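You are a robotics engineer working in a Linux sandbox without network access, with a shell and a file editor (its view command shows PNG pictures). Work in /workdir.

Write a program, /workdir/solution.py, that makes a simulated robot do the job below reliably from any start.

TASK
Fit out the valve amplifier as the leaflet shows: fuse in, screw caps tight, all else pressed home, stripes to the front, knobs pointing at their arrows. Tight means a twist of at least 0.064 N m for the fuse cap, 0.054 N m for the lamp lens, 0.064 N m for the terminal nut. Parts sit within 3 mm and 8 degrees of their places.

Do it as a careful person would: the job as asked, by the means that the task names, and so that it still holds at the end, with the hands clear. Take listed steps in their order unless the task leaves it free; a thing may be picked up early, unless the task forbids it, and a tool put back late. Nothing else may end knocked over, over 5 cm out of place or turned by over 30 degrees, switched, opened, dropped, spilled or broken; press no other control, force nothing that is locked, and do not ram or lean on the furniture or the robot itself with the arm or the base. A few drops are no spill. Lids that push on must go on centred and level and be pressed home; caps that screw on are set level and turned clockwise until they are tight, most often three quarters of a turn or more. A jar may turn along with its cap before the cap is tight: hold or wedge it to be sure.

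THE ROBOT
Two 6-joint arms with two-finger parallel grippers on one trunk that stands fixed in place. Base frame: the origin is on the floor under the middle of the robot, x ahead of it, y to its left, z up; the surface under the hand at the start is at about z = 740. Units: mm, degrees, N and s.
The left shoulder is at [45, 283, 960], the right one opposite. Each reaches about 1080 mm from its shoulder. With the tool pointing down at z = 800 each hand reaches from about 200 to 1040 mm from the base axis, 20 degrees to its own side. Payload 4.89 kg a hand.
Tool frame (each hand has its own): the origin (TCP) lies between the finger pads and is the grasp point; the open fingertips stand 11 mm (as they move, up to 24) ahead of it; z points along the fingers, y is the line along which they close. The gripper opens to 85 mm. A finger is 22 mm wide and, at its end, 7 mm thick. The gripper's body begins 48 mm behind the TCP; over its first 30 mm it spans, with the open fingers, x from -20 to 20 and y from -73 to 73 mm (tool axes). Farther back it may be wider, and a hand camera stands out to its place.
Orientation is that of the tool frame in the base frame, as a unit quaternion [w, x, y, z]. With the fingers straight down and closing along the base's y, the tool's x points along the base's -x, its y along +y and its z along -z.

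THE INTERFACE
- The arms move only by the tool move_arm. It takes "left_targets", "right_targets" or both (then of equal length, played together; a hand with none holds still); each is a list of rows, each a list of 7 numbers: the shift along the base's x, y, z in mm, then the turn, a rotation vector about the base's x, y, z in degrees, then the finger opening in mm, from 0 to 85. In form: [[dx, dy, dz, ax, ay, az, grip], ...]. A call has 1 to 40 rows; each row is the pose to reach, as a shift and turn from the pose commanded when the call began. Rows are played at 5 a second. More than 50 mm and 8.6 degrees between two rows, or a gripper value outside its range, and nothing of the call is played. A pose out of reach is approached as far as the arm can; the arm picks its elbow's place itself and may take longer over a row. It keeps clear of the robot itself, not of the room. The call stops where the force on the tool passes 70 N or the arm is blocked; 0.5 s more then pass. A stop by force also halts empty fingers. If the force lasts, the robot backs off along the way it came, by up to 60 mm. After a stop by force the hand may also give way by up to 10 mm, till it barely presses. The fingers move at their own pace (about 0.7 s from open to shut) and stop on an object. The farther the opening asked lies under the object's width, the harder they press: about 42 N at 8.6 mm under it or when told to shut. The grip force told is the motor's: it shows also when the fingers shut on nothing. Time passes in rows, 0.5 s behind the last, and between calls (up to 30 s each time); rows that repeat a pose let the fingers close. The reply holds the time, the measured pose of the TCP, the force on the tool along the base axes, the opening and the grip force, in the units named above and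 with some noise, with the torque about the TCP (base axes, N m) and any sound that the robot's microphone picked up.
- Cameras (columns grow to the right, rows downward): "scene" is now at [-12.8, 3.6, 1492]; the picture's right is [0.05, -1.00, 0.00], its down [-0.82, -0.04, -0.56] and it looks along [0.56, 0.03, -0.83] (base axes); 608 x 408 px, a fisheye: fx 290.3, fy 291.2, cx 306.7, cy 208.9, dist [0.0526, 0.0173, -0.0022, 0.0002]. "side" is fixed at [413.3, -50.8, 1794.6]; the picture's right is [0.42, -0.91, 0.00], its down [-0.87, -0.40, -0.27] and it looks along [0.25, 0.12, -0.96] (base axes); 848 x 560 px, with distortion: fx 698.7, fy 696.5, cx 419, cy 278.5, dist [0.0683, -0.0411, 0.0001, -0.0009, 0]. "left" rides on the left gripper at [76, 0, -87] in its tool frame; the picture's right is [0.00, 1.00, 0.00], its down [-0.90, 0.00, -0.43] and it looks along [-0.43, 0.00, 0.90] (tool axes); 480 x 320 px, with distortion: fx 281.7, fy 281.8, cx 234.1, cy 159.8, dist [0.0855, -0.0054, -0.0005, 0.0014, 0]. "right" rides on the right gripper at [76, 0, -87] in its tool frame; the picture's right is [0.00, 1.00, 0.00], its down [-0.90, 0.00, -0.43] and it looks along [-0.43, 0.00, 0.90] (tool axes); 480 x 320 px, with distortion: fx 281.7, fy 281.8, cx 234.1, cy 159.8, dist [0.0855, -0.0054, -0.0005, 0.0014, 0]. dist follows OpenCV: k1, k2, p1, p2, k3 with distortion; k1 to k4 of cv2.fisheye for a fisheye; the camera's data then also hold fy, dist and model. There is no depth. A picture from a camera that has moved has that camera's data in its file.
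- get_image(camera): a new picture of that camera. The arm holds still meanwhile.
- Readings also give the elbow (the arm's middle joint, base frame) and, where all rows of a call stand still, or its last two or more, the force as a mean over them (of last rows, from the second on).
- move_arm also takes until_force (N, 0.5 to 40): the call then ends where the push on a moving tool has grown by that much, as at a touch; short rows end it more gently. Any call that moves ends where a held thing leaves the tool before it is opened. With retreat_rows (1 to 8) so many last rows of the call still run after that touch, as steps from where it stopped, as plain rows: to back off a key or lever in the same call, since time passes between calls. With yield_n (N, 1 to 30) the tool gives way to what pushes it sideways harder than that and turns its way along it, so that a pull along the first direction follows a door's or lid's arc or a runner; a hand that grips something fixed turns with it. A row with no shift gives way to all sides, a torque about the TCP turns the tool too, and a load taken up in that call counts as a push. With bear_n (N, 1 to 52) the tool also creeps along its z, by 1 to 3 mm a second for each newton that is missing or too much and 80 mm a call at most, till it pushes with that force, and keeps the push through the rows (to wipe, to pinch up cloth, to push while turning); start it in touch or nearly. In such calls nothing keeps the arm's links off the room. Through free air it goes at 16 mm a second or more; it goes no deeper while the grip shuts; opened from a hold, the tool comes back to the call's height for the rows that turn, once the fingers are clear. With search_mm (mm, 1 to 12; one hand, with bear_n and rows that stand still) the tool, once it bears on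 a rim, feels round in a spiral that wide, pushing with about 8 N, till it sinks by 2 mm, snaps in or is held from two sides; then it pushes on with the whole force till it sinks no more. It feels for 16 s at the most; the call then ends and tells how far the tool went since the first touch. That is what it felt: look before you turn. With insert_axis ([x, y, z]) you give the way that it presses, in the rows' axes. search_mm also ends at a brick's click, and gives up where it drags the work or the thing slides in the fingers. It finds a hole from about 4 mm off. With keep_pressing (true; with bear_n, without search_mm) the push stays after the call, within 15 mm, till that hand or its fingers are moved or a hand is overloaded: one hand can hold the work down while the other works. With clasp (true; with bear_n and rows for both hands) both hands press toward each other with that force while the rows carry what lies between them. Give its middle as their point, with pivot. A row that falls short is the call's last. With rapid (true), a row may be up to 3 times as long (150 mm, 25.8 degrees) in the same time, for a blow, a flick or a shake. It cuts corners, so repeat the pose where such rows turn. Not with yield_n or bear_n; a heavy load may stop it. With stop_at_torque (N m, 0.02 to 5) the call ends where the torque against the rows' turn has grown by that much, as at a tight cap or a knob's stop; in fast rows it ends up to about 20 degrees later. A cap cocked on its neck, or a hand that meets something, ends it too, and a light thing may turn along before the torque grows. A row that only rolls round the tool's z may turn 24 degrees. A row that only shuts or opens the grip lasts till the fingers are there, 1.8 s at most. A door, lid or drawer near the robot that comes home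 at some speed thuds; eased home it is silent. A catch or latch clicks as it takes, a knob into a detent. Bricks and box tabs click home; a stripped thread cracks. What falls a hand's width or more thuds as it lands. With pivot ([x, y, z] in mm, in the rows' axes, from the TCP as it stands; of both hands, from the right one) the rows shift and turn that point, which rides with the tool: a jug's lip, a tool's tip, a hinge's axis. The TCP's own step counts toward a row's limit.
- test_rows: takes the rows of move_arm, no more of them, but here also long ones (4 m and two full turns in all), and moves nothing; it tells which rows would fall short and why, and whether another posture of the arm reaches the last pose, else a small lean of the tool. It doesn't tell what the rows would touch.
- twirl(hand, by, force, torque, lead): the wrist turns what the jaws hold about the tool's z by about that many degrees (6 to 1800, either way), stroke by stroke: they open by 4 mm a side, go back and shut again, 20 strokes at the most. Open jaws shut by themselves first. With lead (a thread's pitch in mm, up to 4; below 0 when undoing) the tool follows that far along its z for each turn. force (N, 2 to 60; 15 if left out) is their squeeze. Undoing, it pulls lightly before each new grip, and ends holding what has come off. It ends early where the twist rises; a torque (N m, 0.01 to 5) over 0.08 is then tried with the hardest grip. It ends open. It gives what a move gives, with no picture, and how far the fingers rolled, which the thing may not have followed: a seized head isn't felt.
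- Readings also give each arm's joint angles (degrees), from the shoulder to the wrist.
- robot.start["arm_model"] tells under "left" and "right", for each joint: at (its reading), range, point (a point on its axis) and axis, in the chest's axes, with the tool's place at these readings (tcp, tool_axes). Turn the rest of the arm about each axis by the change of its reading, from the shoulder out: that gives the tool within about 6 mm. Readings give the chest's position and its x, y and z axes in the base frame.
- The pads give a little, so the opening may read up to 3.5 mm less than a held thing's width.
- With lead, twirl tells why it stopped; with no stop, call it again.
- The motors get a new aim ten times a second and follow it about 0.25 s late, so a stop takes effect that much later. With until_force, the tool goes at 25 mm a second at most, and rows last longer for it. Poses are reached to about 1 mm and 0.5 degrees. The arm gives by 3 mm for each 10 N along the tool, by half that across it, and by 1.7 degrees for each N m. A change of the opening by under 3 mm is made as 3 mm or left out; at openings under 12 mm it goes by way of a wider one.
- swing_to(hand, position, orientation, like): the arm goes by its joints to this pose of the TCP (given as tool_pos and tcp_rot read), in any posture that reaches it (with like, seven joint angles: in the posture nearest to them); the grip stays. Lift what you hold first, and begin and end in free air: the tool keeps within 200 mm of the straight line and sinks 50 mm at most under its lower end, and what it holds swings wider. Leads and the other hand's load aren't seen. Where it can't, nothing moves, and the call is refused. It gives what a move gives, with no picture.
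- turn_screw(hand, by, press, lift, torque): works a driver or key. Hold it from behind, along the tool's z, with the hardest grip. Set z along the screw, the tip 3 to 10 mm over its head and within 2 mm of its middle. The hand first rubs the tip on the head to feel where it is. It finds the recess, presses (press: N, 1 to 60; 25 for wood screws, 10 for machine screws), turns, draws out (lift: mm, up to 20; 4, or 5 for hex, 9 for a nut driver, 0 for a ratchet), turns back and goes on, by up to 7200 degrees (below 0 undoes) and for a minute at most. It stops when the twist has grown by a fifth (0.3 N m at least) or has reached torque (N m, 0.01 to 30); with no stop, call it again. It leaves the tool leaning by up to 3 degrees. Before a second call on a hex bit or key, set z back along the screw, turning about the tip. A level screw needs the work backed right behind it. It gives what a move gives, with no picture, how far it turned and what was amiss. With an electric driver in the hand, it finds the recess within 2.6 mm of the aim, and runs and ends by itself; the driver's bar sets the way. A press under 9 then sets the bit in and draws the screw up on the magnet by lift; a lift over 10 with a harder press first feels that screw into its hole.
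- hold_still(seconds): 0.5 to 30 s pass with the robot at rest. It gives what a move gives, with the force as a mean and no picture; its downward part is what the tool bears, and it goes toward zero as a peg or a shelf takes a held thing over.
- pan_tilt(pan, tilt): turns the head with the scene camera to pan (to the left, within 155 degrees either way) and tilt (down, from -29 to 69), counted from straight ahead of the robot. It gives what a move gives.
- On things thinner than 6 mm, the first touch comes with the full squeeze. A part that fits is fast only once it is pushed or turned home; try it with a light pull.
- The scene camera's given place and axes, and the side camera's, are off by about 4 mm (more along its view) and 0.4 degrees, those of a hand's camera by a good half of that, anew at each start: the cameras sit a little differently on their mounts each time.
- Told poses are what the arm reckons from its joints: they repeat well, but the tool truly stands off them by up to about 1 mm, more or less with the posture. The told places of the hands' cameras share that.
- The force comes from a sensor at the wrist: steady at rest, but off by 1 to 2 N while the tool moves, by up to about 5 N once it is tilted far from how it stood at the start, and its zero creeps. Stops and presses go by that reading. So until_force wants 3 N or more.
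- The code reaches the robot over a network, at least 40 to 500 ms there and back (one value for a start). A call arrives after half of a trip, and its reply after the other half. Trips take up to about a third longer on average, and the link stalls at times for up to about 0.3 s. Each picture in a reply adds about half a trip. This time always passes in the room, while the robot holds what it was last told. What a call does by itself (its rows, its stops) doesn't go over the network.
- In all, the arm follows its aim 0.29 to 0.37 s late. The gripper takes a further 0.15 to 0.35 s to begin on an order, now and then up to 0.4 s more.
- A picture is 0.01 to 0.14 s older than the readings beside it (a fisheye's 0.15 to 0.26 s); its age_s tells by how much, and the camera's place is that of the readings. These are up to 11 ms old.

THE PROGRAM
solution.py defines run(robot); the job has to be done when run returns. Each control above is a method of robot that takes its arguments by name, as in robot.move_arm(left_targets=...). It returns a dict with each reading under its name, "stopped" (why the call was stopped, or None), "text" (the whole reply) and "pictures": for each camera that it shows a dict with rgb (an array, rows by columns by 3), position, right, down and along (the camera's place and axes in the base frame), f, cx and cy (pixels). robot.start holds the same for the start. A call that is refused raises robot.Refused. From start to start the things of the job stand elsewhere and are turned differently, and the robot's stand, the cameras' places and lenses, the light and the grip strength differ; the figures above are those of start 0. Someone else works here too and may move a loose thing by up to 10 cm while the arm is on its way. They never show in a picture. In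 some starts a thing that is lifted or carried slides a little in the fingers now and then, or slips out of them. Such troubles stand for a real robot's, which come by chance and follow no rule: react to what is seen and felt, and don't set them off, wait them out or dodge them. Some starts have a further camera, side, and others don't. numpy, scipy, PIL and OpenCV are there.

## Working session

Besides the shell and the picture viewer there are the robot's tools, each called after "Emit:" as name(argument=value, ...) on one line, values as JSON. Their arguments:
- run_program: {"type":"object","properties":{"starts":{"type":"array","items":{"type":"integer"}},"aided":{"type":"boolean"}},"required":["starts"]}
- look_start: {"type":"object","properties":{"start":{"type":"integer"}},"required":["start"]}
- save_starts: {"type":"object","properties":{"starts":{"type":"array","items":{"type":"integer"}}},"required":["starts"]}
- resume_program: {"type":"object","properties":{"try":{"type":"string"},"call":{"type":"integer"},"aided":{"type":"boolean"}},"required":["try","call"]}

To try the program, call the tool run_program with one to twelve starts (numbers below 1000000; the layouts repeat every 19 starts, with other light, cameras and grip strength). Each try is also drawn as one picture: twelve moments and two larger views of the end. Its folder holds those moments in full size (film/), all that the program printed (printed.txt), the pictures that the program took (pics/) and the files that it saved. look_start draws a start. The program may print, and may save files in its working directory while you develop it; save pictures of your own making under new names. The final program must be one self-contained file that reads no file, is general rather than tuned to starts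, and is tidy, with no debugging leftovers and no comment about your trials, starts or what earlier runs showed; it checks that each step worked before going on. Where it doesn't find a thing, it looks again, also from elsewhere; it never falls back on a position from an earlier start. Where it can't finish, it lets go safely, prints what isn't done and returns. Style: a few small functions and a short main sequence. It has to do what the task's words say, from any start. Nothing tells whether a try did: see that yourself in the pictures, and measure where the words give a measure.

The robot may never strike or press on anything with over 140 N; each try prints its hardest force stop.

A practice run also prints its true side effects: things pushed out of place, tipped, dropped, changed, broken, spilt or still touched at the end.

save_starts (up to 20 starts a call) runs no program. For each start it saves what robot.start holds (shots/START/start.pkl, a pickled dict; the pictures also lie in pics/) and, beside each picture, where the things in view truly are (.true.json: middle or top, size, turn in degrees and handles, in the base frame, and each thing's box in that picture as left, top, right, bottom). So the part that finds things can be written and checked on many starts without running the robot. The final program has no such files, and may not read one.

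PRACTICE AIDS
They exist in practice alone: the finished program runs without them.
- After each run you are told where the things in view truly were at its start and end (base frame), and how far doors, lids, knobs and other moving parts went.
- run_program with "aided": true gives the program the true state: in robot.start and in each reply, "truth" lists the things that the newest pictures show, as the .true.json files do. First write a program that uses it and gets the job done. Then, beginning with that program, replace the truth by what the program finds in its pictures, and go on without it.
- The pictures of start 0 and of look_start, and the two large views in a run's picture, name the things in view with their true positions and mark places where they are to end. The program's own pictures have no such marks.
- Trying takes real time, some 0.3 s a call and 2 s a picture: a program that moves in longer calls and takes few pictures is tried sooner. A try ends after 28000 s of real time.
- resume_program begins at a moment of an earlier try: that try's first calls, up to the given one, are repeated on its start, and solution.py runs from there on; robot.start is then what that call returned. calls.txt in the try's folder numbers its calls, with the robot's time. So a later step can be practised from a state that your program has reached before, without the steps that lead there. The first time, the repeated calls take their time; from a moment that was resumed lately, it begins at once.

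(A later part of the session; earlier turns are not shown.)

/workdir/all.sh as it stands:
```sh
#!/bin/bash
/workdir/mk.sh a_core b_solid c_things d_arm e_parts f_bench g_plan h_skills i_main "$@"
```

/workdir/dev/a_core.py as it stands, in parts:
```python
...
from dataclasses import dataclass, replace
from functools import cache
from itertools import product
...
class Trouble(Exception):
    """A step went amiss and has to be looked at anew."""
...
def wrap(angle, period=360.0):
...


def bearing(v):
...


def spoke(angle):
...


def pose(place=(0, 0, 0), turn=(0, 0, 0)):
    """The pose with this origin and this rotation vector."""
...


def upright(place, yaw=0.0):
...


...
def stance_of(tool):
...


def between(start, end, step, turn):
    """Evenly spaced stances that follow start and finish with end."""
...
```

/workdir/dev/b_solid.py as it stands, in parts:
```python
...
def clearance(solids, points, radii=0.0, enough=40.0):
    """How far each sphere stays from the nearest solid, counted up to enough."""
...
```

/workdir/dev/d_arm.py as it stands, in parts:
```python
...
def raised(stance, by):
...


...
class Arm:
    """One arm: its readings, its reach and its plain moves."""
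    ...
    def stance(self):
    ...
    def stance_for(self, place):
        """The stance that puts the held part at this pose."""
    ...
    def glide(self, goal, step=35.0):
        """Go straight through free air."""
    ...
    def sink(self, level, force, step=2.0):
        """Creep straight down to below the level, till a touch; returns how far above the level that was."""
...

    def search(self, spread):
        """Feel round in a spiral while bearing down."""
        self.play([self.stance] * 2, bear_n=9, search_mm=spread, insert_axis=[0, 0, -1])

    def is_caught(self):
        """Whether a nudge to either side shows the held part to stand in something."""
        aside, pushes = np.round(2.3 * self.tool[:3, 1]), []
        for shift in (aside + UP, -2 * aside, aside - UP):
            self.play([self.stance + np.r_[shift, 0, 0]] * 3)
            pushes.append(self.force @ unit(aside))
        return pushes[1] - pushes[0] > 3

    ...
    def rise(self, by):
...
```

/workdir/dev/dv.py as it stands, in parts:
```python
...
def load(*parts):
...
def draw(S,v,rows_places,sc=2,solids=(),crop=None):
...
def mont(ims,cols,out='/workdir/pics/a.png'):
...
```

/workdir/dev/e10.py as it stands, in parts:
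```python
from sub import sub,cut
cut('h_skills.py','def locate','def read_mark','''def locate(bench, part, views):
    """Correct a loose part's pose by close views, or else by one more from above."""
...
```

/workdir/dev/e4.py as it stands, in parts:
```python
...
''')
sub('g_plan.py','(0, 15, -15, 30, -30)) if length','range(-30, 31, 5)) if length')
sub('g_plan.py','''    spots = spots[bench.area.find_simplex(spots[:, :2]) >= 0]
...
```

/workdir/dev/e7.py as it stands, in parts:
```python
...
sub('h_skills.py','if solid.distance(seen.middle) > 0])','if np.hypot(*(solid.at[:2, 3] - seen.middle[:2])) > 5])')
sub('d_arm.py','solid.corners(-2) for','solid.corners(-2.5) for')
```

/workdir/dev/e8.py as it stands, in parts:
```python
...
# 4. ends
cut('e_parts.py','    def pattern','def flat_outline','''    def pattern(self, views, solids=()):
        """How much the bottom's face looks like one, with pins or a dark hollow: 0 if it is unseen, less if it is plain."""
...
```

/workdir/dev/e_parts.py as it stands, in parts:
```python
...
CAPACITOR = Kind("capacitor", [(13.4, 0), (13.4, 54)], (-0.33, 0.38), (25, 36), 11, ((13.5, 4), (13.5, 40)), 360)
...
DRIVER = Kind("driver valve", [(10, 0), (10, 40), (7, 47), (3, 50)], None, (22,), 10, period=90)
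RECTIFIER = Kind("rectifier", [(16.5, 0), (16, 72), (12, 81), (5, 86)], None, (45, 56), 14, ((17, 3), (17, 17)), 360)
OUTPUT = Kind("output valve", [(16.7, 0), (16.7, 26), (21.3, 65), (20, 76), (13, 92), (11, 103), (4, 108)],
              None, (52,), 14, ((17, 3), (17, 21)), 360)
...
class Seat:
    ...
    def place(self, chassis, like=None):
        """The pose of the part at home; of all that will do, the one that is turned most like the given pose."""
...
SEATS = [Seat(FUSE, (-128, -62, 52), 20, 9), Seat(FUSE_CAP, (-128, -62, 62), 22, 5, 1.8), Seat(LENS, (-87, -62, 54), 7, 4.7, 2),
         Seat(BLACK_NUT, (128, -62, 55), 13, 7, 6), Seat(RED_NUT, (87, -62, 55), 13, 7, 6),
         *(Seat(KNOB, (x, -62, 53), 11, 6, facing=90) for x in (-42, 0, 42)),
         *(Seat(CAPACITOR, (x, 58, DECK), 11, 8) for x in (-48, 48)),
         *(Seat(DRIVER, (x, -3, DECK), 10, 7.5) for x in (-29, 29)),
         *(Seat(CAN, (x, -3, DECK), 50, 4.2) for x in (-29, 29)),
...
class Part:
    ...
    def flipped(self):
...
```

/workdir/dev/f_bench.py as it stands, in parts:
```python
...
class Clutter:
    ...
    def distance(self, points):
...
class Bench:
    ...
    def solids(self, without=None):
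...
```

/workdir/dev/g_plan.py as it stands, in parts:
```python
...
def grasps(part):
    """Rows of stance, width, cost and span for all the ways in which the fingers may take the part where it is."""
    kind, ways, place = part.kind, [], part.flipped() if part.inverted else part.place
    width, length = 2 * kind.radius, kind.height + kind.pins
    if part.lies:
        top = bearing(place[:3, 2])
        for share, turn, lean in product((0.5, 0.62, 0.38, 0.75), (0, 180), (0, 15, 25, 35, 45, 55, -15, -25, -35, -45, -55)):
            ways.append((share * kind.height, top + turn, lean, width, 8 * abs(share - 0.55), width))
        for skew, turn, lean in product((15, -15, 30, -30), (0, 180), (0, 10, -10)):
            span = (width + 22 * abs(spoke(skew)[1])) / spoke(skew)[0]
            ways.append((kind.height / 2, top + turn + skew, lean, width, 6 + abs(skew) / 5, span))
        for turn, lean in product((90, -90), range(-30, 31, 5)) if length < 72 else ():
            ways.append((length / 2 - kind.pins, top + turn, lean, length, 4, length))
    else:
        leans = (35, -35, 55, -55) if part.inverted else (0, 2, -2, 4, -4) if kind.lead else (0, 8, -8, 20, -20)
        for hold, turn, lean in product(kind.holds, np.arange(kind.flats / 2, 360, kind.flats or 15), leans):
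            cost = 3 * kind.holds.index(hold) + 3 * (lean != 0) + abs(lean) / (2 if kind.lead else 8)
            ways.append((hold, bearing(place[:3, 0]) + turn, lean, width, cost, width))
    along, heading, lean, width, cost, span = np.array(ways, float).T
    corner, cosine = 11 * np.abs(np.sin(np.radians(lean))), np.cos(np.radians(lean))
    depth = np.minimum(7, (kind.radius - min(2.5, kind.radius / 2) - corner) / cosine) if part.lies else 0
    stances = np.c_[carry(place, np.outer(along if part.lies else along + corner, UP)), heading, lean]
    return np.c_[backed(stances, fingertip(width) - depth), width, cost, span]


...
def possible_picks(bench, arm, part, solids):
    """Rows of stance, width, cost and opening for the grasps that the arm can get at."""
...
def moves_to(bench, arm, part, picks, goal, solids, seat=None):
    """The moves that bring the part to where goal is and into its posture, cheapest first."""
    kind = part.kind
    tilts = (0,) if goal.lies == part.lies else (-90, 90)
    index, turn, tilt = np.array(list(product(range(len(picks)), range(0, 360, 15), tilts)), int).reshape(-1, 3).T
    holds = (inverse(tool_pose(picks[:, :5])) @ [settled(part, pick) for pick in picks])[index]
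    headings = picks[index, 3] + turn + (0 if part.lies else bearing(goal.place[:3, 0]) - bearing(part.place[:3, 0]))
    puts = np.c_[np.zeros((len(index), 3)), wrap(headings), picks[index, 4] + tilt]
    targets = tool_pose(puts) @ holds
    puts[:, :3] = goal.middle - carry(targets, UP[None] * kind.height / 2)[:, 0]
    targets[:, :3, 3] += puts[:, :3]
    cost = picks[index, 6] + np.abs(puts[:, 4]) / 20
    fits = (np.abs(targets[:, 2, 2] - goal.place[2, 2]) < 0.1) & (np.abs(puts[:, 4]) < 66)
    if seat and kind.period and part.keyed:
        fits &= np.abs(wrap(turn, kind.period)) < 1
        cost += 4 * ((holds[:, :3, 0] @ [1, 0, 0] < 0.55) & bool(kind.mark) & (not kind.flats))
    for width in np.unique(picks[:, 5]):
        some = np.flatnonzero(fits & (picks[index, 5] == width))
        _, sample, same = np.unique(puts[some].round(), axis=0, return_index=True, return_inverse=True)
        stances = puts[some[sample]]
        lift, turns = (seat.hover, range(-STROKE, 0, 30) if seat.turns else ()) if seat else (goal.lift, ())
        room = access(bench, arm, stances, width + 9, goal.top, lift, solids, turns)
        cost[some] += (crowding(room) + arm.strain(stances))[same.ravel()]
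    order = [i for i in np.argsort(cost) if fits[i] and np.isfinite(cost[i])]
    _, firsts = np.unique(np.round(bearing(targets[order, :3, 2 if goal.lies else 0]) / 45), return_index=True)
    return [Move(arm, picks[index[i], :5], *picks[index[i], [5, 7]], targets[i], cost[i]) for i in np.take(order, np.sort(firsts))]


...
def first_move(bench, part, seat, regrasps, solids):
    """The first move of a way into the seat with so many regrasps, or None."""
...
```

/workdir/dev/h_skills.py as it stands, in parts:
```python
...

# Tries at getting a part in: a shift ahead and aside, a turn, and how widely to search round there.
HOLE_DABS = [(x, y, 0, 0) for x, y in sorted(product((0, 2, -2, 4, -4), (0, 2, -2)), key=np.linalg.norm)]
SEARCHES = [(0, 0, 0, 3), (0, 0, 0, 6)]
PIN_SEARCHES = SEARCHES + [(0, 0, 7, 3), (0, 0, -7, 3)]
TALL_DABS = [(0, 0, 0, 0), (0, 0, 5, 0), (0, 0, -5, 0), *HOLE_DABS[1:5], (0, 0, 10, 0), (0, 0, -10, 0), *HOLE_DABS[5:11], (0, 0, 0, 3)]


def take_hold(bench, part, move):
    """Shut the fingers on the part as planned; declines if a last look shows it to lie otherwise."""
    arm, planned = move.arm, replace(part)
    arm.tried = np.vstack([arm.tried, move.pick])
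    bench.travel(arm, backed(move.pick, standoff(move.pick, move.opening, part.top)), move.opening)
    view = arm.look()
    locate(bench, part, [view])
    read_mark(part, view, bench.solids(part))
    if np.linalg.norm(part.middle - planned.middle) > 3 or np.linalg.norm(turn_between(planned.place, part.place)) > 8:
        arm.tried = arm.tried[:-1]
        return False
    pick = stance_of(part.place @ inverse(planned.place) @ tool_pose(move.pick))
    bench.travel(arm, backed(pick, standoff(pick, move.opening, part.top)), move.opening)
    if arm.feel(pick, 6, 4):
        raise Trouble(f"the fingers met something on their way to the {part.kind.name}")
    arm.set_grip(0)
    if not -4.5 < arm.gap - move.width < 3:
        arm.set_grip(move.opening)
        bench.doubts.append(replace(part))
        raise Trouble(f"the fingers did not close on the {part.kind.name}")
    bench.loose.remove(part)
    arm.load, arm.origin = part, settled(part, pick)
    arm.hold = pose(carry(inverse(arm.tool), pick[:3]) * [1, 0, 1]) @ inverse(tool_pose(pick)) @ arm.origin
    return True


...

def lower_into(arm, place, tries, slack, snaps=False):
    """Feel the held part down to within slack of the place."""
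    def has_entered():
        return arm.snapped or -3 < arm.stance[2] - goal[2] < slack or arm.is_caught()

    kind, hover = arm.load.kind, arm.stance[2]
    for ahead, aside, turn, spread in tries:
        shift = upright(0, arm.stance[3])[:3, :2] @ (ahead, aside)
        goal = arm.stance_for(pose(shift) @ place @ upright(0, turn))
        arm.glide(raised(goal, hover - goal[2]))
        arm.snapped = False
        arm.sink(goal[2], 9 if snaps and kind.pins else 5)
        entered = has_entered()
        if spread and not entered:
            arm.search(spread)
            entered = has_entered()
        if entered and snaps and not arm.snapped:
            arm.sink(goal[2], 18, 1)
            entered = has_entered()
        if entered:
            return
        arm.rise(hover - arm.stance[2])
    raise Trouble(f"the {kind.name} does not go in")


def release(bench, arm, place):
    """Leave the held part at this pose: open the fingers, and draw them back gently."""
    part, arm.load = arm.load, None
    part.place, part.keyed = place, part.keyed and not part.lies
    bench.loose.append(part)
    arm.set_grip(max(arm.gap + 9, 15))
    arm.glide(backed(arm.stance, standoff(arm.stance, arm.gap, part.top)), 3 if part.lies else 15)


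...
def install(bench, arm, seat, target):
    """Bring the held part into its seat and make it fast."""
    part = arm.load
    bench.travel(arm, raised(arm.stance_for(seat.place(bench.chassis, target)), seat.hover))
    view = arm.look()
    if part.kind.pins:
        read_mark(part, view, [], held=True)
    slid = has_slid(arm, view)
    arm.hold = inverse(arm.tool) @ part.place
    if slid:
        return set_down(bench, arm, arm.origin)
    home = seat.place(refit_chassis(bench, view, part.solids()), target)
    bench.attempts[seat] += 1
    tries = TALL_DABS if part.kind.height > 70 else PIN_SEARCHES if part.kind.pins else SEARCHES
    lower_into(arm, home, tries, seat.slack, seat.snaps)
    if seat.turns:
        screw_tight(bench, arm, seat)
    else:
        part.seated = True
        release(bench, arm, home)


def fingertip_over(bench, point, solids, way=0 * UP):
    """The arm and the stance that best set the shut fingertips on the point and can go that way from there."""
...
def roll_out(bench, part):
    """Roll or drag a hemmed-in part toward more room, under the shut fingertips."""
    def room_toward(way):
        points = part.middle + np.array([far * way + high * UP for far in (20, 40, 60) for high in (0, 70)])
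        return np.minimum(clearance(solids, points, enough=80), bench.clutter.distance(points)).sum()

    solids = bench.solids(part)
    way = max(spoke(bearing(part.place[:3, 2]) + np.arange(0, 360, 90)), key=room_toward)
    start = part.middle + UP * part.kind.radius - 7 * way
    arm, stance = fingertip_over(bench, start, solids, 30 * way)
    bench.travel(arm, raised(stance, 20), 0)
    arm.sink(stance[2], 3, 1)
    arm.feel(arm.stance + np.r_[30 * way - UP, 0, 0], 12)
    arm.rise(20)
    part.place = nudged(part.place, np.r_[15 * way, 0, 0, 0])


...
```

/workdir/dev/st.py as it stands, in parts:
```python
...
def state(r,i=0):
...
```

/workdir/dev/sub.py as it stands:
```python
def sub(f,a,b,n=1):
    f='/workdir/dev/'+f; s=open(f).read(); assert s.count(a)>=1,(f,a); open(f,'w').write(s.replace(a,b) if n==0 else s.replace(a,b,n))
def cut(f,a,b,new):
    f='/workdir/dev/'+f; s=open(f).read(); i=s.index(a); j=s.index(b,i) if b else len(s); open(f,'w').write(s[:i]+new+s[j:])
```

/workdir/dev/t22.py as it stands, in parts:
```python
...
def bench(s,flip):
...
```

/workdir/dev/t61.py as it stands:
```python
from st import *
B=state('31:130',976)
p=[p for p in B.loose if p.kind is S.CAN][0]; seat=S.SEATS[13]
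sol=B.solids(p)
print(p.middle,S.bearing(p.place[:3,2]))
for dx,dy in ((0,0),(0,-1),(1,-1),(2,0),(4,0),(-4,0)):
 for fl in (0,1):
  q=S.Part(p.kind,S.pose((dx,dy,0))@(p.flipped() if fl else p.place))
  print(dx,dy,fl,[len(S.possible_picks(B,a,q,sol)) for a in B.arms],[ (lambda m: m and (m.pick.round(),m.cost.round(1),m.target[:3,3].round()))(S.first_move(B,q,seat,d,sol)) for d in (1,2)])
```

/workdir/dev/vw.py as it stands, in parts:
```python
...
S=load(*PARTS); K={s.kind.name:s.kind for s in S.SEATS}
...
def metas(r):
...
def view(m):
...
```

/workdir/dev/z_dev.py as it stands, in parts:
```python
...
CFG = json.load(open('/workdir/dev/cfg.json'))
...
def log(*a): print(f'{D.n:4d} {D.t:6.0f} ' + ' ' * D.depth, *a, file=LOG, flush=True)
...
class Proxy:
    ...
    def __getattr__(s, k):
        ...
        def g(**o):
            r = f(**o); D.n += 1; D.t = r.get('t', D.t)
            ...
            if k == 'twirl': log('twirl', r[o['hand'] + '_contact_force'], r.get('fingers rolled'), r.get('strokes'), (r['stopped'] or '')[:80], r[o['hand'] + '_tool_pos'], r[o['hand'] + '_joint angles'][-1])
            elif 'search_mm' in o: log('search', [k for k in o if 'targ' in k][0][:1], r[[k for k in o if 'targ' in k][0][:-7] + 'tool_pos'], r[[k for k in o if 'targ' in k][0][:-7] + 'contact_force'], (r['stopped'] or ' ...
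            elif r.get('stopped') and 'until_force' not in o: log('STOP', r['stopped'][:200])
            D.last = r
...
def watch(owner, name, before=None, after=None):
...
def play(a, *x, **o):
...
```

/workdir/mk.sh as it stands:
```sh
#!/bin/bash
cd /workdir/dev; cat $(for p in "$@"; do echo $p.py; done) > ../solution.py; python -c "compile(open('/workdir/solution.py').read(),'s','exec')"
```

```bash
cd /workdir/dev; cat > e11.py <<'E'
from sub import sub,cut
cut('h_skills.py','def lower_into(','def release(','''def lower_into(arm, place, tries, slack, snaps=False):
    """Feel the held part down till it is within slack of the place, or has snapped in, or stands caught there."""
    def height():
        return arm.stance[2] - goal[2]

    def is_down():
        return arm.snapped or -3 < height() < slack

    kind, hover = arm.load.kind, arm.stance[2]
    for ahead, aside, turn, spread in tries:
        shift = upright(0, arm.stance[3])[:3, :2] @ (ahead, aside)
        goal = arm.stance_for(pose(shift) @ place @ upright(0, turn))
        arm.glide(raised(goal, hover - goal[2]))
        arm.snapped = False
        touch = arm.sink(goal[2], 9 if snaps and kind.pins else 5)
        caught = not is_down() and arm.is_caught()
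        if spread and not (caught or is_down()):
            arm.search(spread)
            caught = not is_down() and height() < touch - 2.5 and arm.is_caught()
        if snaps and (caught or is_down()) and not arm.snapped:
            caught &= height() - 1.5 > arm.sink(goal[2], 18, 1)
        if caught or is_down():
            return
        arm.rise(hover - arm.stance[2])
    arm.load.keyed = False
    raise Trouble(f"the {kind.name} does not go in")


''')
sub('h_skills.py','''TALL_DABS =''','''TURNED_DABS = [(0, 0, side * turn, 0) for turn in range(7, 45, 7) for side in (1, -1)]
DRIVER_TRIES = [SEARCHES[0], *TURNED_DABS, SEARCHES[1]]
TALL_DABS =''')
sub('h_skills.py','''    tries = TALL_DABS if part.kind.height > 70 else PIN_SEARCHES if part.kind.pins else SEARCHES
    lower_into(arm, home, tries, seat.slack, seat.snaps)''','''    lower_into(arm, home, TRIES.get(part.kind, SEARCHES), seat.slack, seat.snaps)''')
cut('h_skills.py','PIN_SEARCHES =','def take_hold(','''TALL_DABS = [(0, 0, 0, 0), (0, 0, 5, 0), (0, 0, -5, 0), *HOLE_DABS[1:5], (0, 0, 10, 0), (0, 0, -10, 0), *HOLE_DABS[5:11], SEARCHES[0]]
TRIES = {CAPACITOR: SEARCHES + [(0, 0, 7, 3), (0, 0, -7, 3)], RECTIFIER: TALL_DABS, OUTPUT: TALL_DABS,
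         DRIVER: [SEARCHES[0], *((0, 0, side * turn, 0) for turn in range(7, 45, 7) for side in (1, -1)), SEARCHES[1]]}


''')
sub('g_plan.py','if seat and kind.period and part.keyed:','if seat and kind.period and (part.keyed or not kind.mark):')
sub('e_parts.py','DECK), 10, 7.5)','DECK), 10, 6.8)')
sub('g_plan.py','''        for share, turn, lean in product((0.5, 0.62, 0.38, 0.75), (0, 180), (0, 15, 25, 35, 45, 55, -15, -25, -35, -45, -55)):
            ways.append((share * kind.height, top + turn, lean, width, 8 * abs(share - 0.55), width))''','''        shares = {0.5: 0.4, 0.62: 0.6, 0.38: 1.4, 0.75: 1.6, 0.25: 4, 0.85: 8, 0.15: 8}     # of its length, and their costs
        for share, turn, lean in product(shares, (0, 180), (0, 15, 25, 35, 45, 55, -15, -25, -35, -45, -55)):
            ways.append((share * kind.height, top + turn, lean, width, shares[share], width))''')
sub('h_skills.py','"""Roll or drag a hemmed-in part toward more room, under the shut fingertips."""','"""Roll a hemmed-in part toward more room, under the shut fingertips."""')
sub('h_skills.py','np.arange(0, 360, 90)), key=room_toward)','np.array([90, -90])), key=room_toward)')
sub('h_skills.py','np.r_[15 * way, 0, 0, 0]','np.r_[11 * way, 0, 0, 0]')
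E
python e11.py; python t61.py; grep -n "PIN_SEARCHES\|TURNED\|DRIVER_TRIES" *.py | grep -v "^e[0-9]"
```

```text
[ 919.82 -229.2   755.  ] 175.88479182218546
0 0 0 [0, 3] [(array([ 888., -227.,  767.,  356.,   45.]), np.float64(28.6), array([ 630., -170.,  740.])), (array([ 920., -229.,  767.,   86.,    0.]), np.float64(15.7), array([ 656., -157.,  755.]))]
0 0 1 [0, 3] [None, (array([ 920., -229.,  767.,   86.,    0.]), np.float64(15.7), array([ 604., -183.,  755.]))]
0 -1 0 [0, 0] [None, None]
0 -1 1 [0, 0] [None, None]
1 -1 0 [0, 0] [None, None]
1 -1 1 [0, 0] [None, None]
2 0 0 [0, 2] [None, (array([ 922., -229.,  767.,   86.,    0.]), np.float64(15.9), array([ 659., -172.,  755.]))]
2 0 1 [0, 2] [None, (array([ 922., -229.,  767.,   86.,    0.]), np.float64(15.9), array([ 601., -168.,  755.]))]
4 0 0 [0, 2] [None, (array([ 924., -229.,  767.,   86.,    0.]), np.float64(18.1), array([ 659., -172.,  755.]))]
4 0 1 [0, 2] [None, (array([ 924., -229.,  767.,   86.,    0.]), np.float64(18.1), array([ 601., -168.,  755.]))]
-4 0 0 [0, 12] [(array([ 884., -227.,  767.,  356.,   45.]), np.float64(28.6), array([ 630., -170.,  740.])), (array([ 916., -229.,  767.,   86.,    0.]), np.float64(15.5), array([ 643., -196.,  755.]))]
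-4 0 1 [0, 12] [None, (array([ 916., -229.,  767.,   86.,    0.]), np.float64(15.5), array([ 646., -146.,  755.]))]
```

```bash
cd /workdir/dev; cat > t61.py <<'E'
from st import *
import time
B=state('31:130',976)
p=[p for p in B.loose if p.kind is S.CAN][0]; seat=S.SEATS[13]
sol=B.solids(p)
for dx,dy in ((0,3),(0,7),(0,11),(0,15),(0,22)):
 for fl in (0,1):
  T=time.time()
  q=S.Part(p.kind,S.pose((dx,dy,0))@(p.flipped() if fl else p.place))
  print(dx,dy,fl,[len(S.possible_picks(B,a,q,sol)) for a in B.arms],[ (lambda m: m and (m.pick.round(),m.cost.round(1),m.target[:3,3].round()))(S.first_move(B,q,seat,d,sol)) for d in (1,2)],round(time.time()-T,1))
part=p;bench=B
for way in S.spoke(S.bearing(part.place[:3, 2]) + np.array([90, -90])):
    points = part.middle + np.array([far * way + high * S.UP for far in (20, 40, 60) for high in (0, 70)])
    print(way,np.minimum(S.clearance(sol, points, enough=80), bench.clutter.distance(points)).sum())
    try: print(S.fingertip_over(B,part.middle + S.UP * part.kind.radius - 7 * way,sol,30*way)[1])
    except S.Trouble as e: print(e)
E
python t61.py
```

```text
0 3 0 [0, 4] [(array([ 888., -224.,  767.,  356.,   45.]), np.float64(24.6), array([ 630., -170.,  740.])), (array([ 920., -226.,  767.,   86.,    0.]), np.float64(15.8), array([ 601., -168.,  755.]))] 11.1
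0 3 1 [0, 4] [None, (array([ 920., -226.,  767.,   86.,    0.]), np.float64(15.8), array([ 659., -172.,  755.]))] 16.8
0 7 0 [0, 9] [(array([ 894., -220.,  767.,  356.,   45.]), np.float64(18.5), array([ 630., -170.,  740.])), (array([ 920., -222.,  767.,   86.,    0.]), np.float64(15.9), array([ 658., -165.,  755.]))] 20.0
0 7 1 [0, 9] [None, (array([ 920., -222.,  767.,   86.,    0.]), np.float64(15.9), array([ 646., -146.,  755.]))] 17.8
0 11 0 [0, 29] [(array([ 906., -217.,  770.,  356.,   25.]), np.float64(17.2), array([ 630., -170.,  740.])), (array([ 920., -219.,  767.,   86.,    5.]), np.float64(15.9), array([ 657., -179.,  755.]))] 24.4
0 11 1 [0, 29] [None, (array([ 920., -219.,  767.,   86.,    5.]), np.float64(15.9), array([ 656., -157.,  755.]))] 17.2
0 15 0 [0, 30] [(array([ 908., -213.,  767.,  356.,   45.]), np.float64(17.0), array([ 630., -170.,  740.])), (array([ 920., -215.,  767.,   86.,    5.]), np.float64(12.7), array([ 649., -192.,  755.]))] 19.2
0 15 1 [0, 30] [None, (array([ 920., -215.,  767.,   86.,    5.]), np.float64(12.7), array([ 625., -142.,  755.]))] 14.0
0 22 0 [0, 10] [None, (array([ 920., -208.,  767.,   86.,    5.]), np.float64(12.8), array([ 643., -196.,  755.]))] 16.3
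0 22 1 [0, 10] [None, (array([ 920., -208.,  767.,   86.,    5.]), np.float64(12.8), array([ 604., -183.,  755.]))] 6.4
[-0.07 -1.    0.  ] 66.70017719268799
no fingertip gets there
[0.07 1.   0.  ] 108.00131034851074
[ 917.37 -236.19  795.48    0.     25.  ]
```

```bash
cd /workdir/dev; cat >> z_dev.py <<'E'
def _fake(r, b):
    for p, t in zip([p for p in b.loose if p.kind is DRIVER], CFG.pop('turn', ())): p.place = p.place @ upright(0, t)
watch(Bench, 'survey', None, _fake)
E
echo '{"troubles":5,"seats":[10,11],"turn":[17.5,-38]}' > cfg.json; /workdir/all.sh z_dev
```

```text
(no output)
```

Emit:
run_program(starts=[126,19,23], aided=true)

```text
start 126: the program ran to its end; ended at 2134 s after 1105 calls; force stops 0; side effects: va driver1 is still touched; picture: runs/032_start126/film.png
truly, at the start (base frame, mm): amplifier chassis middle [685.0, 72.0, 793.0], turned -91.0 degrees; cartridge fuse middle [545.0, 334.0, 760.0], turned 90.0 degrees; output valve middle [755.0, 266.0, 807.0], turned 90.0 degrees; output valve middle [755.0, 334.0, 807.0], turned 90.0 degrees; rectifier valve middle [685.0, 266.0, 796.0], turned 90.0 degrees; driver valve middle [545.0, 266.0, 780.0], turned 90.0 degrees; driver valve middle [615.0, 266.0, 780.0], turned 90.0 degrees; filter capacitor middle [521.0, 16.0, 754.0], turned 82.0 degrees; filter capacitor middle [456.0, 139.0, 753.0], turned 97.0 degrees; screening can middle [525.0, -93.0, 755.0], turned -99.0 degrees; screening can middle [764.0, -154.0, 755.0], turned -36.0 degrees; pointer knob middle [559.0, -179.0, 748.0], turned -82.0 degrees; pointer knob middle [695.0, -201.0, 748.0], turned -86.0 degrees; pointer knob middle [630.0, -189.0, 748.0], turned 25.0 degrees; fuse cap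 middle [690.0, -241.0, 753.0], turned -84.0 degrees; lamp lens middle [563.0, -292.0, 749.0], turned -81.0 degrees
truly, at the end (base frame, mm): amplifier chassis middle [685.0, 72.0, 793.0], turned -91.0 degrees; cartridge fuse middle [545.0, 334.0, 760.0], turned 90.0 degrees; output valve middle [755.0, 266.0, 807.0], turned 90.0 degrees; output valve middle [755.0, 334.0, 807.0], turned 90.0 degrees; rectifier valve middle [685.0, 266.0, 796.0], turned 90.0 degrees; driver valve middle [683.0, 101.0, 810.0], turned 89.0 degrees; driver valve middle [675.0, 39.0, 837.0], turned 126.0 degrees; filter capacitor middle [521.0, 16.0, 754.0], turned 82.0 degrees; filter capacitor middle [456.0, 139.0, 753.0], turned 97.0 degrees; screening can middle [525.0, -93.0, 755.0], turned -99.0 degrees; screening can middle [764.0, -154.0, 755.0], turned -36.0 degrees; pointer knob middle [559.0, -179.0, 748.0], turned -82.0 degrees; pointer knob middle [695.0, -201.0, 748.0], turned -86.0 degrees; pointer knob middle [630.0, -189.0, 748.0], turned 25.0 degrees; fuse cap middle [690.0, -241.0, 753.0], turned -84.0 degrees; lamp lens middle [563.0, -292.0, 749.0], turned -81.0 degrees
Looking again: the driver valve does not go in.
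Looking again: the driver valve does not go in.
Looking again: the driver valve does not go in.
Looking again: the driver valve does not go in.
Looking again: the driver valve does not go in.
Looking again: the driver valve does not go in.
dev stop

start 19: the program ran to its end; ended at 1995 s after 1182 calls; force stops 0; side effects: va driver1 is still touched; picture: runs/032_start19/film.png
truly, at the start (base frame, mm): amplifier chassis middle [644.0, 51.0, 793.0], turned -106.0 degrees; cartridge fuse middle [595.0, 334.0, 760.0], turned 90.0 degrees; output valve middle [805.0, 266.0, 807.0], turned 90.0 degrees; output valve middle [805.0, 334.0, 807.0], turned 90.0 degrees; rectifier valve middle [735.0, 266.0, 796.0], turned 90.0 degrees; driver valve middle [595.0, 266.0, 780.0], turned 90.0 degrees; driver valve middle [665.0, 266.0, 780.0], turned 90.0 degrees; filter capacitor middle [807.0, 73.0, 754.0], turned 50.0 degrees; filter capacitor middle [506.0, 273.0, 754.0], turned 125.0 degrees; screening can middle [923.0, -148.0, 755.0], turned 147.0 degrees; screening can middle [606.0, -193.0, 755.0], turned -46.0 degrees; pointer knob middle [803.0, -140.0, 748.0], turned 160.0 degrees; pointer knob middle [691.0, -284.0, 748.0], turned -111.0 degrees; pointer knob middle [804.0, -208.0, 748.0], turned -62.0 degrees; fuse cap middle [751.0, -163.0, 753.0], turned -111.0 degrees; lamp lens middle [831.0, -46.0, 749.0], turned 180.0 degrees
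truly, at the end (base frame, mm): amplifier chassis middle [644.0, 51.0, 793.0], turned -106.0 degrees; cartridge fuse middle [594.0, 334.0, 760.0], turned 90.0 degrees; output valve middle [804.0, 266.0, 807.0], turned 90.0 degrees; output valve middle [804.0, 334.0, 807.0], turned 90.0 degrees; rectifier valve middle [734.0, 266.0, 796.0], turned 90.0 degrees; driver valve middle [649.0, 80.0, 810.0], turned 164.0 degrees; driver valve middle [630.0, 22.0, 839.0], turned -151.0 degrees; filter capacitor middle [807.0, 73.0, 754.0], turned 50.0 degrees; filter capacitor middle [506.0, 273.0, 754.0], turned 125.0 degrees; screening can middle [923.0, -148.0, 755.0], turned 147.0 degrees; screening can middle [606.0, -193.0, 755.0], turned -46.0 degrees; pointer knob middle [803.0, -140.0, 748.0], turned 160.0 degrees; pointer knob middle [691.0, -284.0, 748.0], turned -111.0 degrees; pointer knob middle [804.0, -208.0, 748.0], turned -62.0 degrees; fuse cap middle [751.0, -163.0, 753.0], turned -111.0 degrees; lamp lens middle [831.0, -46.0, 749.0], turned 180.0 degrees
Looking again: the driver valve does not go in.
Looking again: the driver valve does not go in.
Looking again: the driver valve does not go in.
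Looking again: the driver valve does not go in.
Looking again: the driver valve does not go in.
Looking again: the driver valve does not go in.
dev stop

start 23: the program ran to its end; ended at 2377 s after 1130 calls; force stops 0; side effects: va driver1 is still touched; picture: runs/032_start23/film.png
truly, at the start (base frame, mm): amplifier chassis middle [640.0, 95.0, 793.0], turned -90.0 degrees; cartridge fuse middle [496.0, 373.0, 760.0], turned 87.0 degrees; output valve middle [703.0, 295.0, 807.0], turned 87.0 degrees; output valve middle [706.0, 363.0, 807.0], turned 87.0 degrees; rectifier valve middle [633.0, 298.0, 796.0], turned 87.0 degrees; driver valve middle [493.0, 305.0, 780.0], turned 87.0 degrees; driver valve middle [563.0, 301.0, 780.0], turned 87.0 degrees; filter capacitor middle [413.0, 366.0, 754.0], turned 163.0 degrees; filter capacitor middle [473.0, 75.0, 754.0], turned -73.0 degrees; screening can middle [508.0, -114.0, 755.0], turned -87.0 degrees; screening can middle [443.0, -88.0, 755.0], turned -104.0 degrees; pointer knob middle [636.0, -97.0, 748.0], turned 56.0 degrees; pointer knob middle [696.0, -179.0, 748.0], turned -102.0 degrees; pointer knob middle [590.0, -136.0, 748.0], turned -106.0 degrees; fuse cap middle [499.0, -178.0, 753.0], turned -104.0 degrees; lamp lens middle [687.0, -137.0, 749.0], turned -94.0 degrees
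truly, at the end (base frame, mm): amplifier chassis middle [640.0, 95.0, 793.0], turned -90.0 degrees; cartridge fuse middle [497.0, 374.0, 760.0], turned 87.0 degrees; output valve middle [703.0, 296.0, 807.0], turned 87.0 degrees; output valve middle [706.0, 364.0, 807.0], turned 87.0 degrees; rectifier valve middle [633.0, 299.0, 796.0], turned 87.0 degrees; driver valve middle [637.0, 124.0, 810.0], turned 0.0 degrees; driver valve middle [637.0, 65.0, 837.0], turned 143.0 degrees; filter capacitor middle [413.0, 366.0, 754.0], turned 163.0 degrees; filter capacitor middle [473.0, 75.0, 754.0], turned -73.0 degrees; screening can middle [508.0, -114.0, 755.0], turned -87.0 degrees; screening can middle [443.0, -88.0, 755.0], turned -104.0 degrees; pointer knob middle [636.0, -97.0, 748.0], turned 56.0 degrees; pointer knob middle [696.0, -179.0, 748.0], turned -102.0 degrees; pointer knob middle [590.0, -136.0, 748.0], turned -106.0 degrees; fuse cap middle [499.0, -178.0, 753.0], turned -104.0 degrees; lamp lens middle [687.0, -137.0, 749.0], turned -94.0 degrees
Looking again: the driver valve does not go in.
Looking again: the driver valve does not go in.
Looking again: the driver valve does not go in.
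Looking again: the driver valve does not go in.
Looking again: the driver valve does not go in.
Looking again: the driver valve does not go in.
dev stop
```

```bash
cd /workdir; for s in 126 19; do grep -v "merit\|end_shade\|last reply" runs/032_start$s/log.txt | cut -c1-170 | sed -n 3,72p | awk '{$1="";$2=""; print}' | sed 's/is_caught -> \([A-Za-z]*\) \([-0-9.]*\).*/c \1 \2/' | tr '\n' '|' ; echo; echo; done
```

```text
  fill =========== 0 driver valve real 108 cpu 17|  take_hold left [ 545.9 266.1 806. -102.6 0. ] w20 o34 c6.0 to [683.7 101.3 790.5]|  refit -> driver valve [545.6 265.9 780. ] S-163 q0.45 | err [ 0.6 -0.1 0. ] dyaw 17 tilt 0 n56|  install|  refit_chassis -> [-0.4 0. 0. ] 0.0 q0.87 n114 err [0.5 0.2] HELD driver valve [683.8 101.2 841. ] S-92 q0.00 | err [0.8 0.2 0. ] dyaw 17 tilt 0 gap 20.1|  sink -> 9.5 F9 [683.4 101.1 846.3 -31.5 -0.1] [0.5, -0.5, 0.7]|  c False 0.3|  search l [681.9, 98.1, 845.9] [0.6, -0.6, 0.4] it sank and bears again, or is held from two sides [[-1.4, -2.8, -0.3]]|  sink -> 9.2 F9 [684. 101.2 846. -24.6 0.2] [0.0, -0.3, 0.7]|  c False 0.4|  sink -> 9.4 F9 [684.2 101.2 846.2 -38. 0.1] [0.4, -0.1, 1.3]|  c False 0.5|  sink -> 8.8 F9 [682.3 100.8 845.6 -18.1 -0.1] [0.3, -0.8, 0.3]|  c False 0.6|  sink -> 9.3 F9 [683.9 101.3 846.1 -45.5 0. ] [0.0, -0.2, 0.9]|  c False 0.6|  sink -> 9.2 F9 [684.2 101.2 846. -10.6 0. ] [0.2, -0.4, 0.9]|  c False -0.1|  sink -> 9.2 F9 [682.9 101.1 846. -52.3 0.1] [0.0, -0.3, 0.9]|  c False -0.0|  sink -> 9.4 F9 [684.2 100.9 846.2 -3.6 -0. ] [0.5, -0.5, 0.9]|  c False 0.2|  sink -> 9.3 F9 [682.7 100.7 846.1 -59.3 0. ] [0.6, -0.4, 0.5]|  c False 1.0|  sink -> 9.0 F9 [683.7 101.2 845.8 3.4 -0. ] [0.9, -0.2, 0.8]|  c False 0.2|  sink -> 9.3 F9 [682.8 100.8 846.1 -66.1 0. ] [0.5, -0.5, 0.4]|  c False 0.7|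  sink -> 9.1 F9 [684.7 102.7 845.9 10.4 -0.2] [0.4, -0.6, 0.0]|  c False 0.5|  sink -> 9.3 F9 [683.8 100.1 846.1 -73.4 0.3] [0.2, -0.4, 0.6]|  c False 0.9|  sink -> 9.5 F9 [683.9 100.9 846.3 -31.5 0.3] [0.7, -0.5, 0.5]|  c False 0.8|  search l [681.5, 95.3, 846.0] [0.7, 0.0, 0.3] it sank and bears again, or is held from two sides [[-2.3, -5.8, -0.1]]|  TROUBLE the driver valve does not go in ['run', 'fill_all', 'fill', 'advance', 'install', 'lower_into']|  let_go|  set_down [ 545.5 265.6 806.3 -102.6 -0. ]|  sink -> -0.2 F5 [ 545.7 265.8 806.1 -102.5 0.1] [0.5, -0.8, 0.3]|  survey|  survey -> chassis [685.3 71.7] -91.3 rack [650.8 300.1] -0.1 cloud 56434|  fill =========== 0 driver valve real 298 cpu 21|  take_hold right [545.7 266.2 806. 77.4 0. ] w20 o34 c6.0 to [683. 100.8 790. ]|  refit -> driver valve [545.1 265.6 780. ] S-163 q0.60 | err [ 0.1 -0.4 0. ] dyaw 15 tilt 0 n56|  install|  refit_chassis -> [-0.2 -0.2 -0.6] 0.1 q0.85 n132 err [ 0.1 -0.4] HELD driver valve [682.6 100.6 839.2] S179 q0.00 | err [-0.4 -0.4 0.2] dyaw 16 tilt 1 gap|  sink -> 10.7 F9 [683.5 101.1 847.2 58.6 0. ] [0.9, 0.4, 1.0]|  c False 0.7|  search r [688.5, 100.6, 846.8] [-3.6, 2.4, 7.1] [[3.6, 0.4, -0.2]]|  sink -> 9.8 F9 [682.1 101.5 846.3 65.7 -0.1] [0.7, 0.9, 0.9]|  c False 0.4|  sink -> 13.1 F9 [683.1 101.3 849.6 52. 0.2] [0.7, 0.6, 1.9]|  c False 0.3|  sink -> 12.8 F9 [682.7 101.1 849.3 72.8 0.3] [0.0, 0.4, 1.5]|  c False 0.2|  sink -> 13.1 F9 [683. 100.9 849.6 44.9 0.1] [0.5, -0.1, 1.1]|  c False -0.4|  sink -> 12.7 F9 [683.7 101.4 849.2 79.4 0.5] [1.1, 1.8, 1.3]|  c False 0.7|  sink -> 13.0 F9 [683.1 101.5 849.5 37.8 0.4] [0.4, 0.4, 1.5]|  c False 1.2|  sink -> 12.8 F9 [682.9 101.7 849.3 86.6 0.2] [0.4, 0.2, 0.9]|  c False 0.4|  sink -> 14.5 F9 [683.3 101.1 851. 30.9 -0.3] [0.5, 0.3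, 1.2]|  c False -1.1|  sink -> 14.6 F9 [683.5 101.3 851.1 93.5 -0.3] [0.8, 0.6, 1.1]|  c False 0.3|  sink -> 14.4 F9 [683.1 101.3 850.9 24.2 0.2] [0.8, 0.5, 1.6]|  c False 0.9|  sink -> 14.5 F9 [682.2 101.4 851. 100.6 0.2] [0.5, 0.3, 0.2]|

  fill =========== 0 driver valve real 99 cpu 16|  take_hold left [594.8 266. 806. -42.5 0. ] w20 o34 c6.0 to [649.1 79.8 789.9]|  refit -> driver valve [595.1 265.7 780. ] S-162 q0.46 | err [ 0.1 -0.3 0. ] dyaw 18 tilt 0 n58|  install|  refit_chassis -> [ 0.2 -0.2 -0. ] 0.0 q0.84 n175 err [ 0.1 -0.1] HELD driver valve [648.8 79.5 839.4] S-106 q0.00 | err [-0.2 -0.5 0.4] dyaw 18 tilt 0 ga|  sink -> 9.9 F9 [649.8 79.6 846. 13.7 -0.4] [0.3, 0.1, 1.2]|  c False 0.3|  search l [651.2, 78.7, 845.8] [0.4, -1.0, 1.5] it sank and bears again, or is held from two sides [[1.7, -1.8, -0.3]]|  sink -> 9.9 F9 [649.7 79.1 846. 20.8 -0.3] [0.3, -0.2, 1.7]|  c False -0.4|  sink -> 10.0 F9 [649.5 79. 846.1 6.9 -0.3] [0.1, 0.6, 0.2]|  c False -0.1|  sink -> 8.6 F9 [649.8 79.6 844.7 28. 0.2] [-0.1, 0.2, 2.6]|  c True 7.4|  heard snap|  sink -> -0.4 F18 [649.6 79.9 835.7 28.2 0.3] [0.0, 0.3, 2.3]|  press|  sink -> 0.0 F25 [649.7 78.8 863.9 30. 0.2] [0.7, 0.3, 1.0]|  is_home -> True driver valve [649.3 79.6 809.9] S-106 q0.00 | err [ 0.3 -0.4 -29.1] dyaw 18 tilt 0|  fill =========== 1 driver valve real 155 cpu 18|  take_hold left [664.8 266. 806. 397. 0. ] w20 o34 c6.0 to [632.9 24.1 789.9]|  refit -> driver valve [665.4 266.3 780. ] S142 q0.43 | err [0.4 0.3 0. ] dyaw -38 tilt 0 n58|  install|  refit_chassis -> [ 0.1 -0.1 0.1] -0.0 q0.82 n175 err [-0.1 -0. ] HELD driver valve [633.6 23.9 840.4] S73 q0.00 | err [ 0.6 -0.1 0.4] dyaw -38 tilt 0 ga|  sink -> 10.0 F9 [632.3 23.9 845.9 -31.1 -0.1] [0.8, 0.1, 1.6]|  c False 0.3|  search l [632.0, 28.5, 845.2]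 [-2.7, -2.2, 8.9] [[-0.1, 3.6, -0.7]]|  sink -> 9.5 F9 [632.9 23.3 845.4 -24.2 0.4] [0.1, -0.1, 2.1]|  c False 0.4|  sink -> 9.5 F9 [632.1 24.3 845.4 -38.4 -0.1] [-0.1, -0.2, 1.6]|  c False 0.6|  sink -> 9.6 F9 [632.8 23.5 845.5 -17.4 -0.1] [-0.1, -0.2, 1.6]|  c False 0.1|  sink -> 9.6 F9 [632.9 23.6 845.5 -45.1 0.5] [0.1, -0.3, 1.1]|  c False 0.6|  sink -> 9.7 F9 [632.3 23.8 845.6 -10.4 -0.1] [-0.3, 0.7, 1.9]|  c False 0.3|  sink -> 9.4 F9 [632.1 23.4 845.3 -52. -0.1] [0.0, -0.1, 1.9]|  c False -0.0|  sink -> 9.3 F9 [632.6 24.6 845.2 -3.4 -0.1] [-0.3, 0.4, 1.1]|  c False -0.1|  sink -> 9.2 F9 [633.5 23.9 845.1 -59.4 -0.2] [1.1, 0.1, 1.8]|  c False -0.1|  sink -> 9.2 F9 [633. 23.6 845.1 3.8 0. ] [0.6, 0.5, 2.1]|  c False 0.4|  sink -> 9.1 F9 [632.4 24.1 845. -66. 0.5] [-0.6, 0.2, 0.4]|  c False -0.1|  sink -> 9.3 F9 [633.8 23.1 845.2 10.8 0.5] [0.8, -0.8, 0.9]|  c False 0.5|  sink -> 9.3 F9 [632.1 23.2 845.2 -73.2 0.3] [-0.7, 0.4, 0.1]|  c False -0.2|  sink -> 9.1 F9 [633.6 23.5 845. -31.3 -0.1] [0.0, 0.2, 1.1]|  c False 0.8|  search l [631.3, 28.4, 844.5] [0.4, -4.3, 8.8] [[-2.4, 4.6, -0.7]]|  TROUBLE the driver valve does not go in ['run', 'fill_all', 'fill', 'advance', 'install', 'lower_into']|  let_go|  set_down [665.5 266.3 805.8 37. -0. ]|  sink -> -1.4 F5 [665.7 266. 804.4 36.8 -0.1] [0.2, 0.0, 1.5]|  survey|  survey -> chassis [644.1 51. ] -106.3 rack [699.7 300.1] 0.1 cloud 49762|  fill =========== 1 driver valve real 351 cpu 22|  take_hold left [665.7 265.9 806. 352.1 0. ] w20 o34 c7.0 to [633.1 24. 790. ]|  refit -> driver valve [665.2 265.4 780. ] S142 q0.42 | err [ 0.2 -0.6 0. ] dyaw -31 tilt 0 n58|  install|  refit_chassis -> [ 0.1 -0.1 -0.1] -0.1 q0.81 n142 err [ 0.2 -0.1] HELD driver valve [633.4 24.2 839.9] S74 q0.00 | err [ 0.4 0.2 -0.1] dyaw -31 tilt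 0 ga|  sink -> 10.1 F9 [633.1 23.6 846.6 -76.6 0.1] [0.0, 0.2, 1.8]|  c False 0.3|  search l [633.1, 19.6, 846.1] [2.1, 0.4, 7.1] [[-0.5, -3.3, -0.4]]|  sink -> 9.6 F9 [633.1 24. 846.1 -69.2 0.1] [-0.1, 0.6, 0.9]|  c False -0.3|
```

```bash
cd /workdir/dev; cat > t62.py <<'E'
from vw import *
T=[]
for r in ('32:126','32:19','32:23'):
    M=metas(r)
    for n,m in M.items():
        if m['load'] and m['load'][0]=='driver valve' and len(T)<12 and n<700:
            v=view(m); p=S.Part(S.DRIVER,m['load'][1]); t=min((t for t in m['truth'] if t['name']=='driver valve'),key=lambda t:np.linalg.norm(t['centre']-p.middle))
            v.name+=f" {S.wrap(t['yaw']-S.stance_of(m['tool'])[3],180):.0f} t{t['tilt']}"
            T.append(draw(S,v,[],3,crop=(p.middle-10*S.UP,340)))
mont(T,4)
E
python t62.py
```

```text
(no output)
```

View /workdir/pics/a.png

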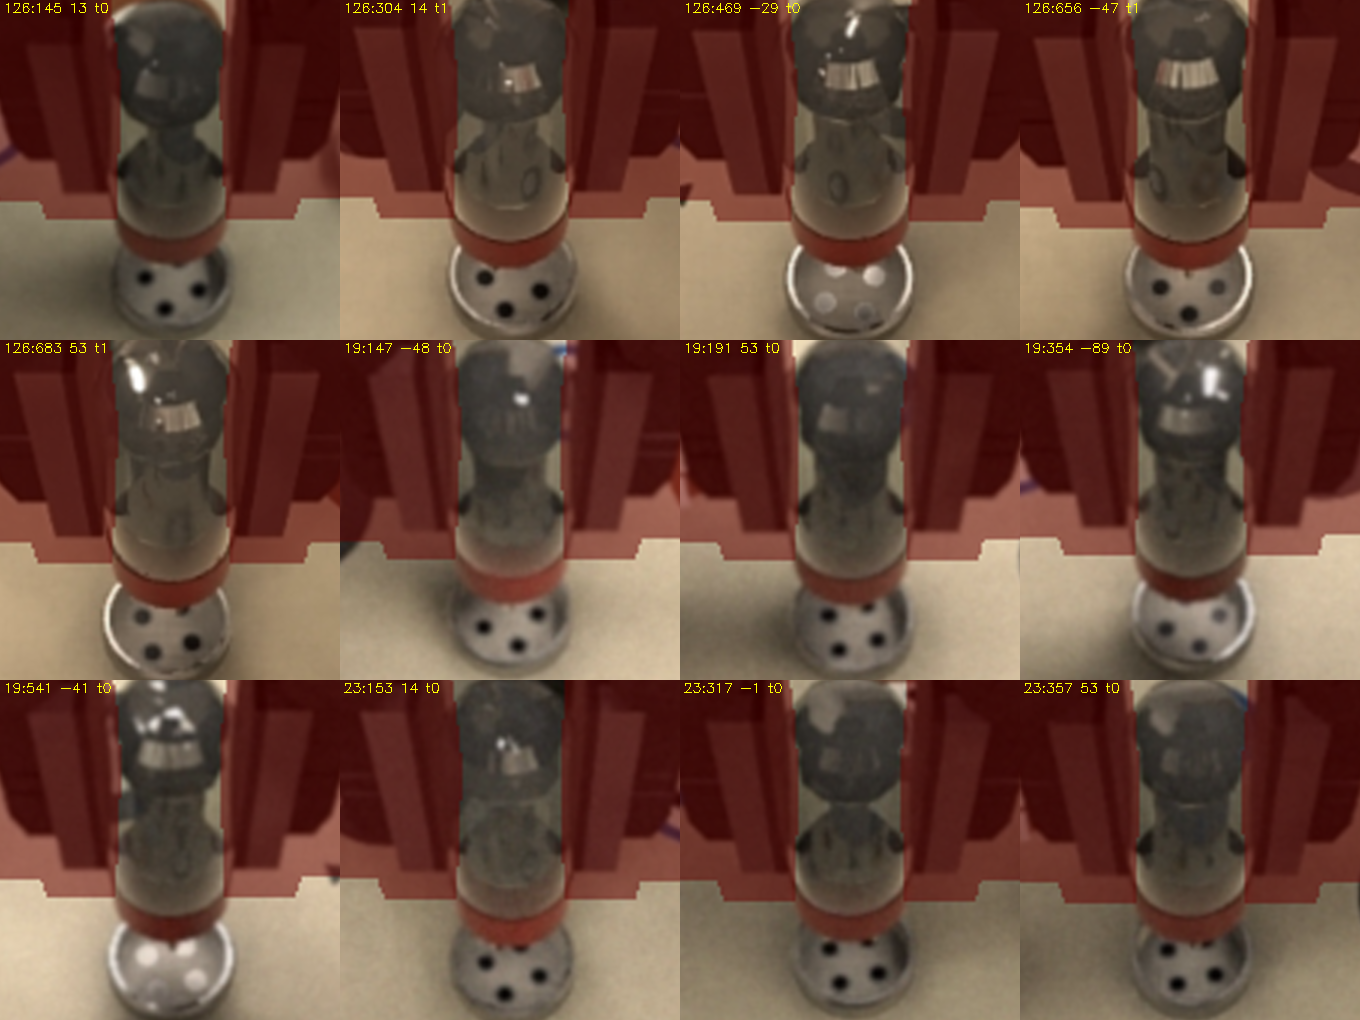

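```bash
cd /workdir/dev; cat > e12.py <<'E'
from sub import sub,cut
cut('h_skills.py','# Tries at getting','def take_hold(','''# Tries at getting a part in: a shift ahead and aside, a turn, and how to feel about there, if at all.
NEAR_DABS = [(x, y, 0, None) for x, y in ((0, 0), (1.3, 0), (-1.3, 0), (0, 1.3), (0, -1.3))]
HOLE_DABS = [(x, y, 0, None) for x, y in sorted(product((0, 2, -2, 4, -4), (0, 2, -2)), key=np.linalg.norm)]
TURNED_DABS = [(0, 0, turn, None) for turn in (5, -5, 10, -10)]
SEARCHES = [(0, 0, 0, Arm.search), (0, 0, 0, partial(Arm.search, spread=6))]
TALL_DABS = [HOLE_DABS[0], *TURNED_DABS[:2], *HOLE_DABS[1:5], *TURNED_DABS[2:], *HOLE_DABS[5:11], SEARCHES[0]]
TRIES = {CAPACITOR: SEARCHES + [(0, 0, turn, Arm.search) for turn in (7, -7)], RECTIFIER: TALL_DABS, OUTPUT: TALL_DABS,
         DRIVER: NEAR_DABS + [(x, y, -48, Arm.sweep) for x, y, *_ in NEAR_DABS] + SEARCHES[:1]}


''')
sub('h_skills.py','for ahead, aside, turn, spread in tries','for ahead, aside, turn, feel_about in tries')
sub('h_skills.py','if spread and not','if feel_about and not')
sub('h_skills.py','arm.search(spread)','feel_about(arm)')
sub('h_skills.py','height() < touch - 2.5','height() < touch - 2')
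sub('d_arm.py','def search(self, spread):','def search(self, spread=3):')
sub('d_arm.py','''    def is_caught(''','''    def sweep(self):
        """Turn slowly through a good quarter while bearing down, till the held part catches."""
        for _ in range(2):
            if self.play(between(self.stance, self.stance + [0, 0, 0, 50, 0], 1, 1.3), bear_n=7, stop_at_torque=0.06):
                return

    def is_caught(''')
sub('a_core.py','import cache','import cache, partial')
sub('z_dev.py',"            elif 'search_mm' in o","            elif 'stop_at_torque' in o: s_ = [k for k in o if 'targ' in k][0][:-7]; log('sweep', r[s_ + 'tool_pos'], r[s_ + 'contact_force'], r[s_ + 'moment'], r[s_ + 'joint angles'][-1], (r['stopped'] or '')[:90])\n            elif 'search_mm' in o")
E
python e12.py; echo '{"troubles":1,"seats":[10,11],"turn":[17.5,-38]}' > cfg.json; /workdir/all.sh z_dev
```

```text
(no output)
```

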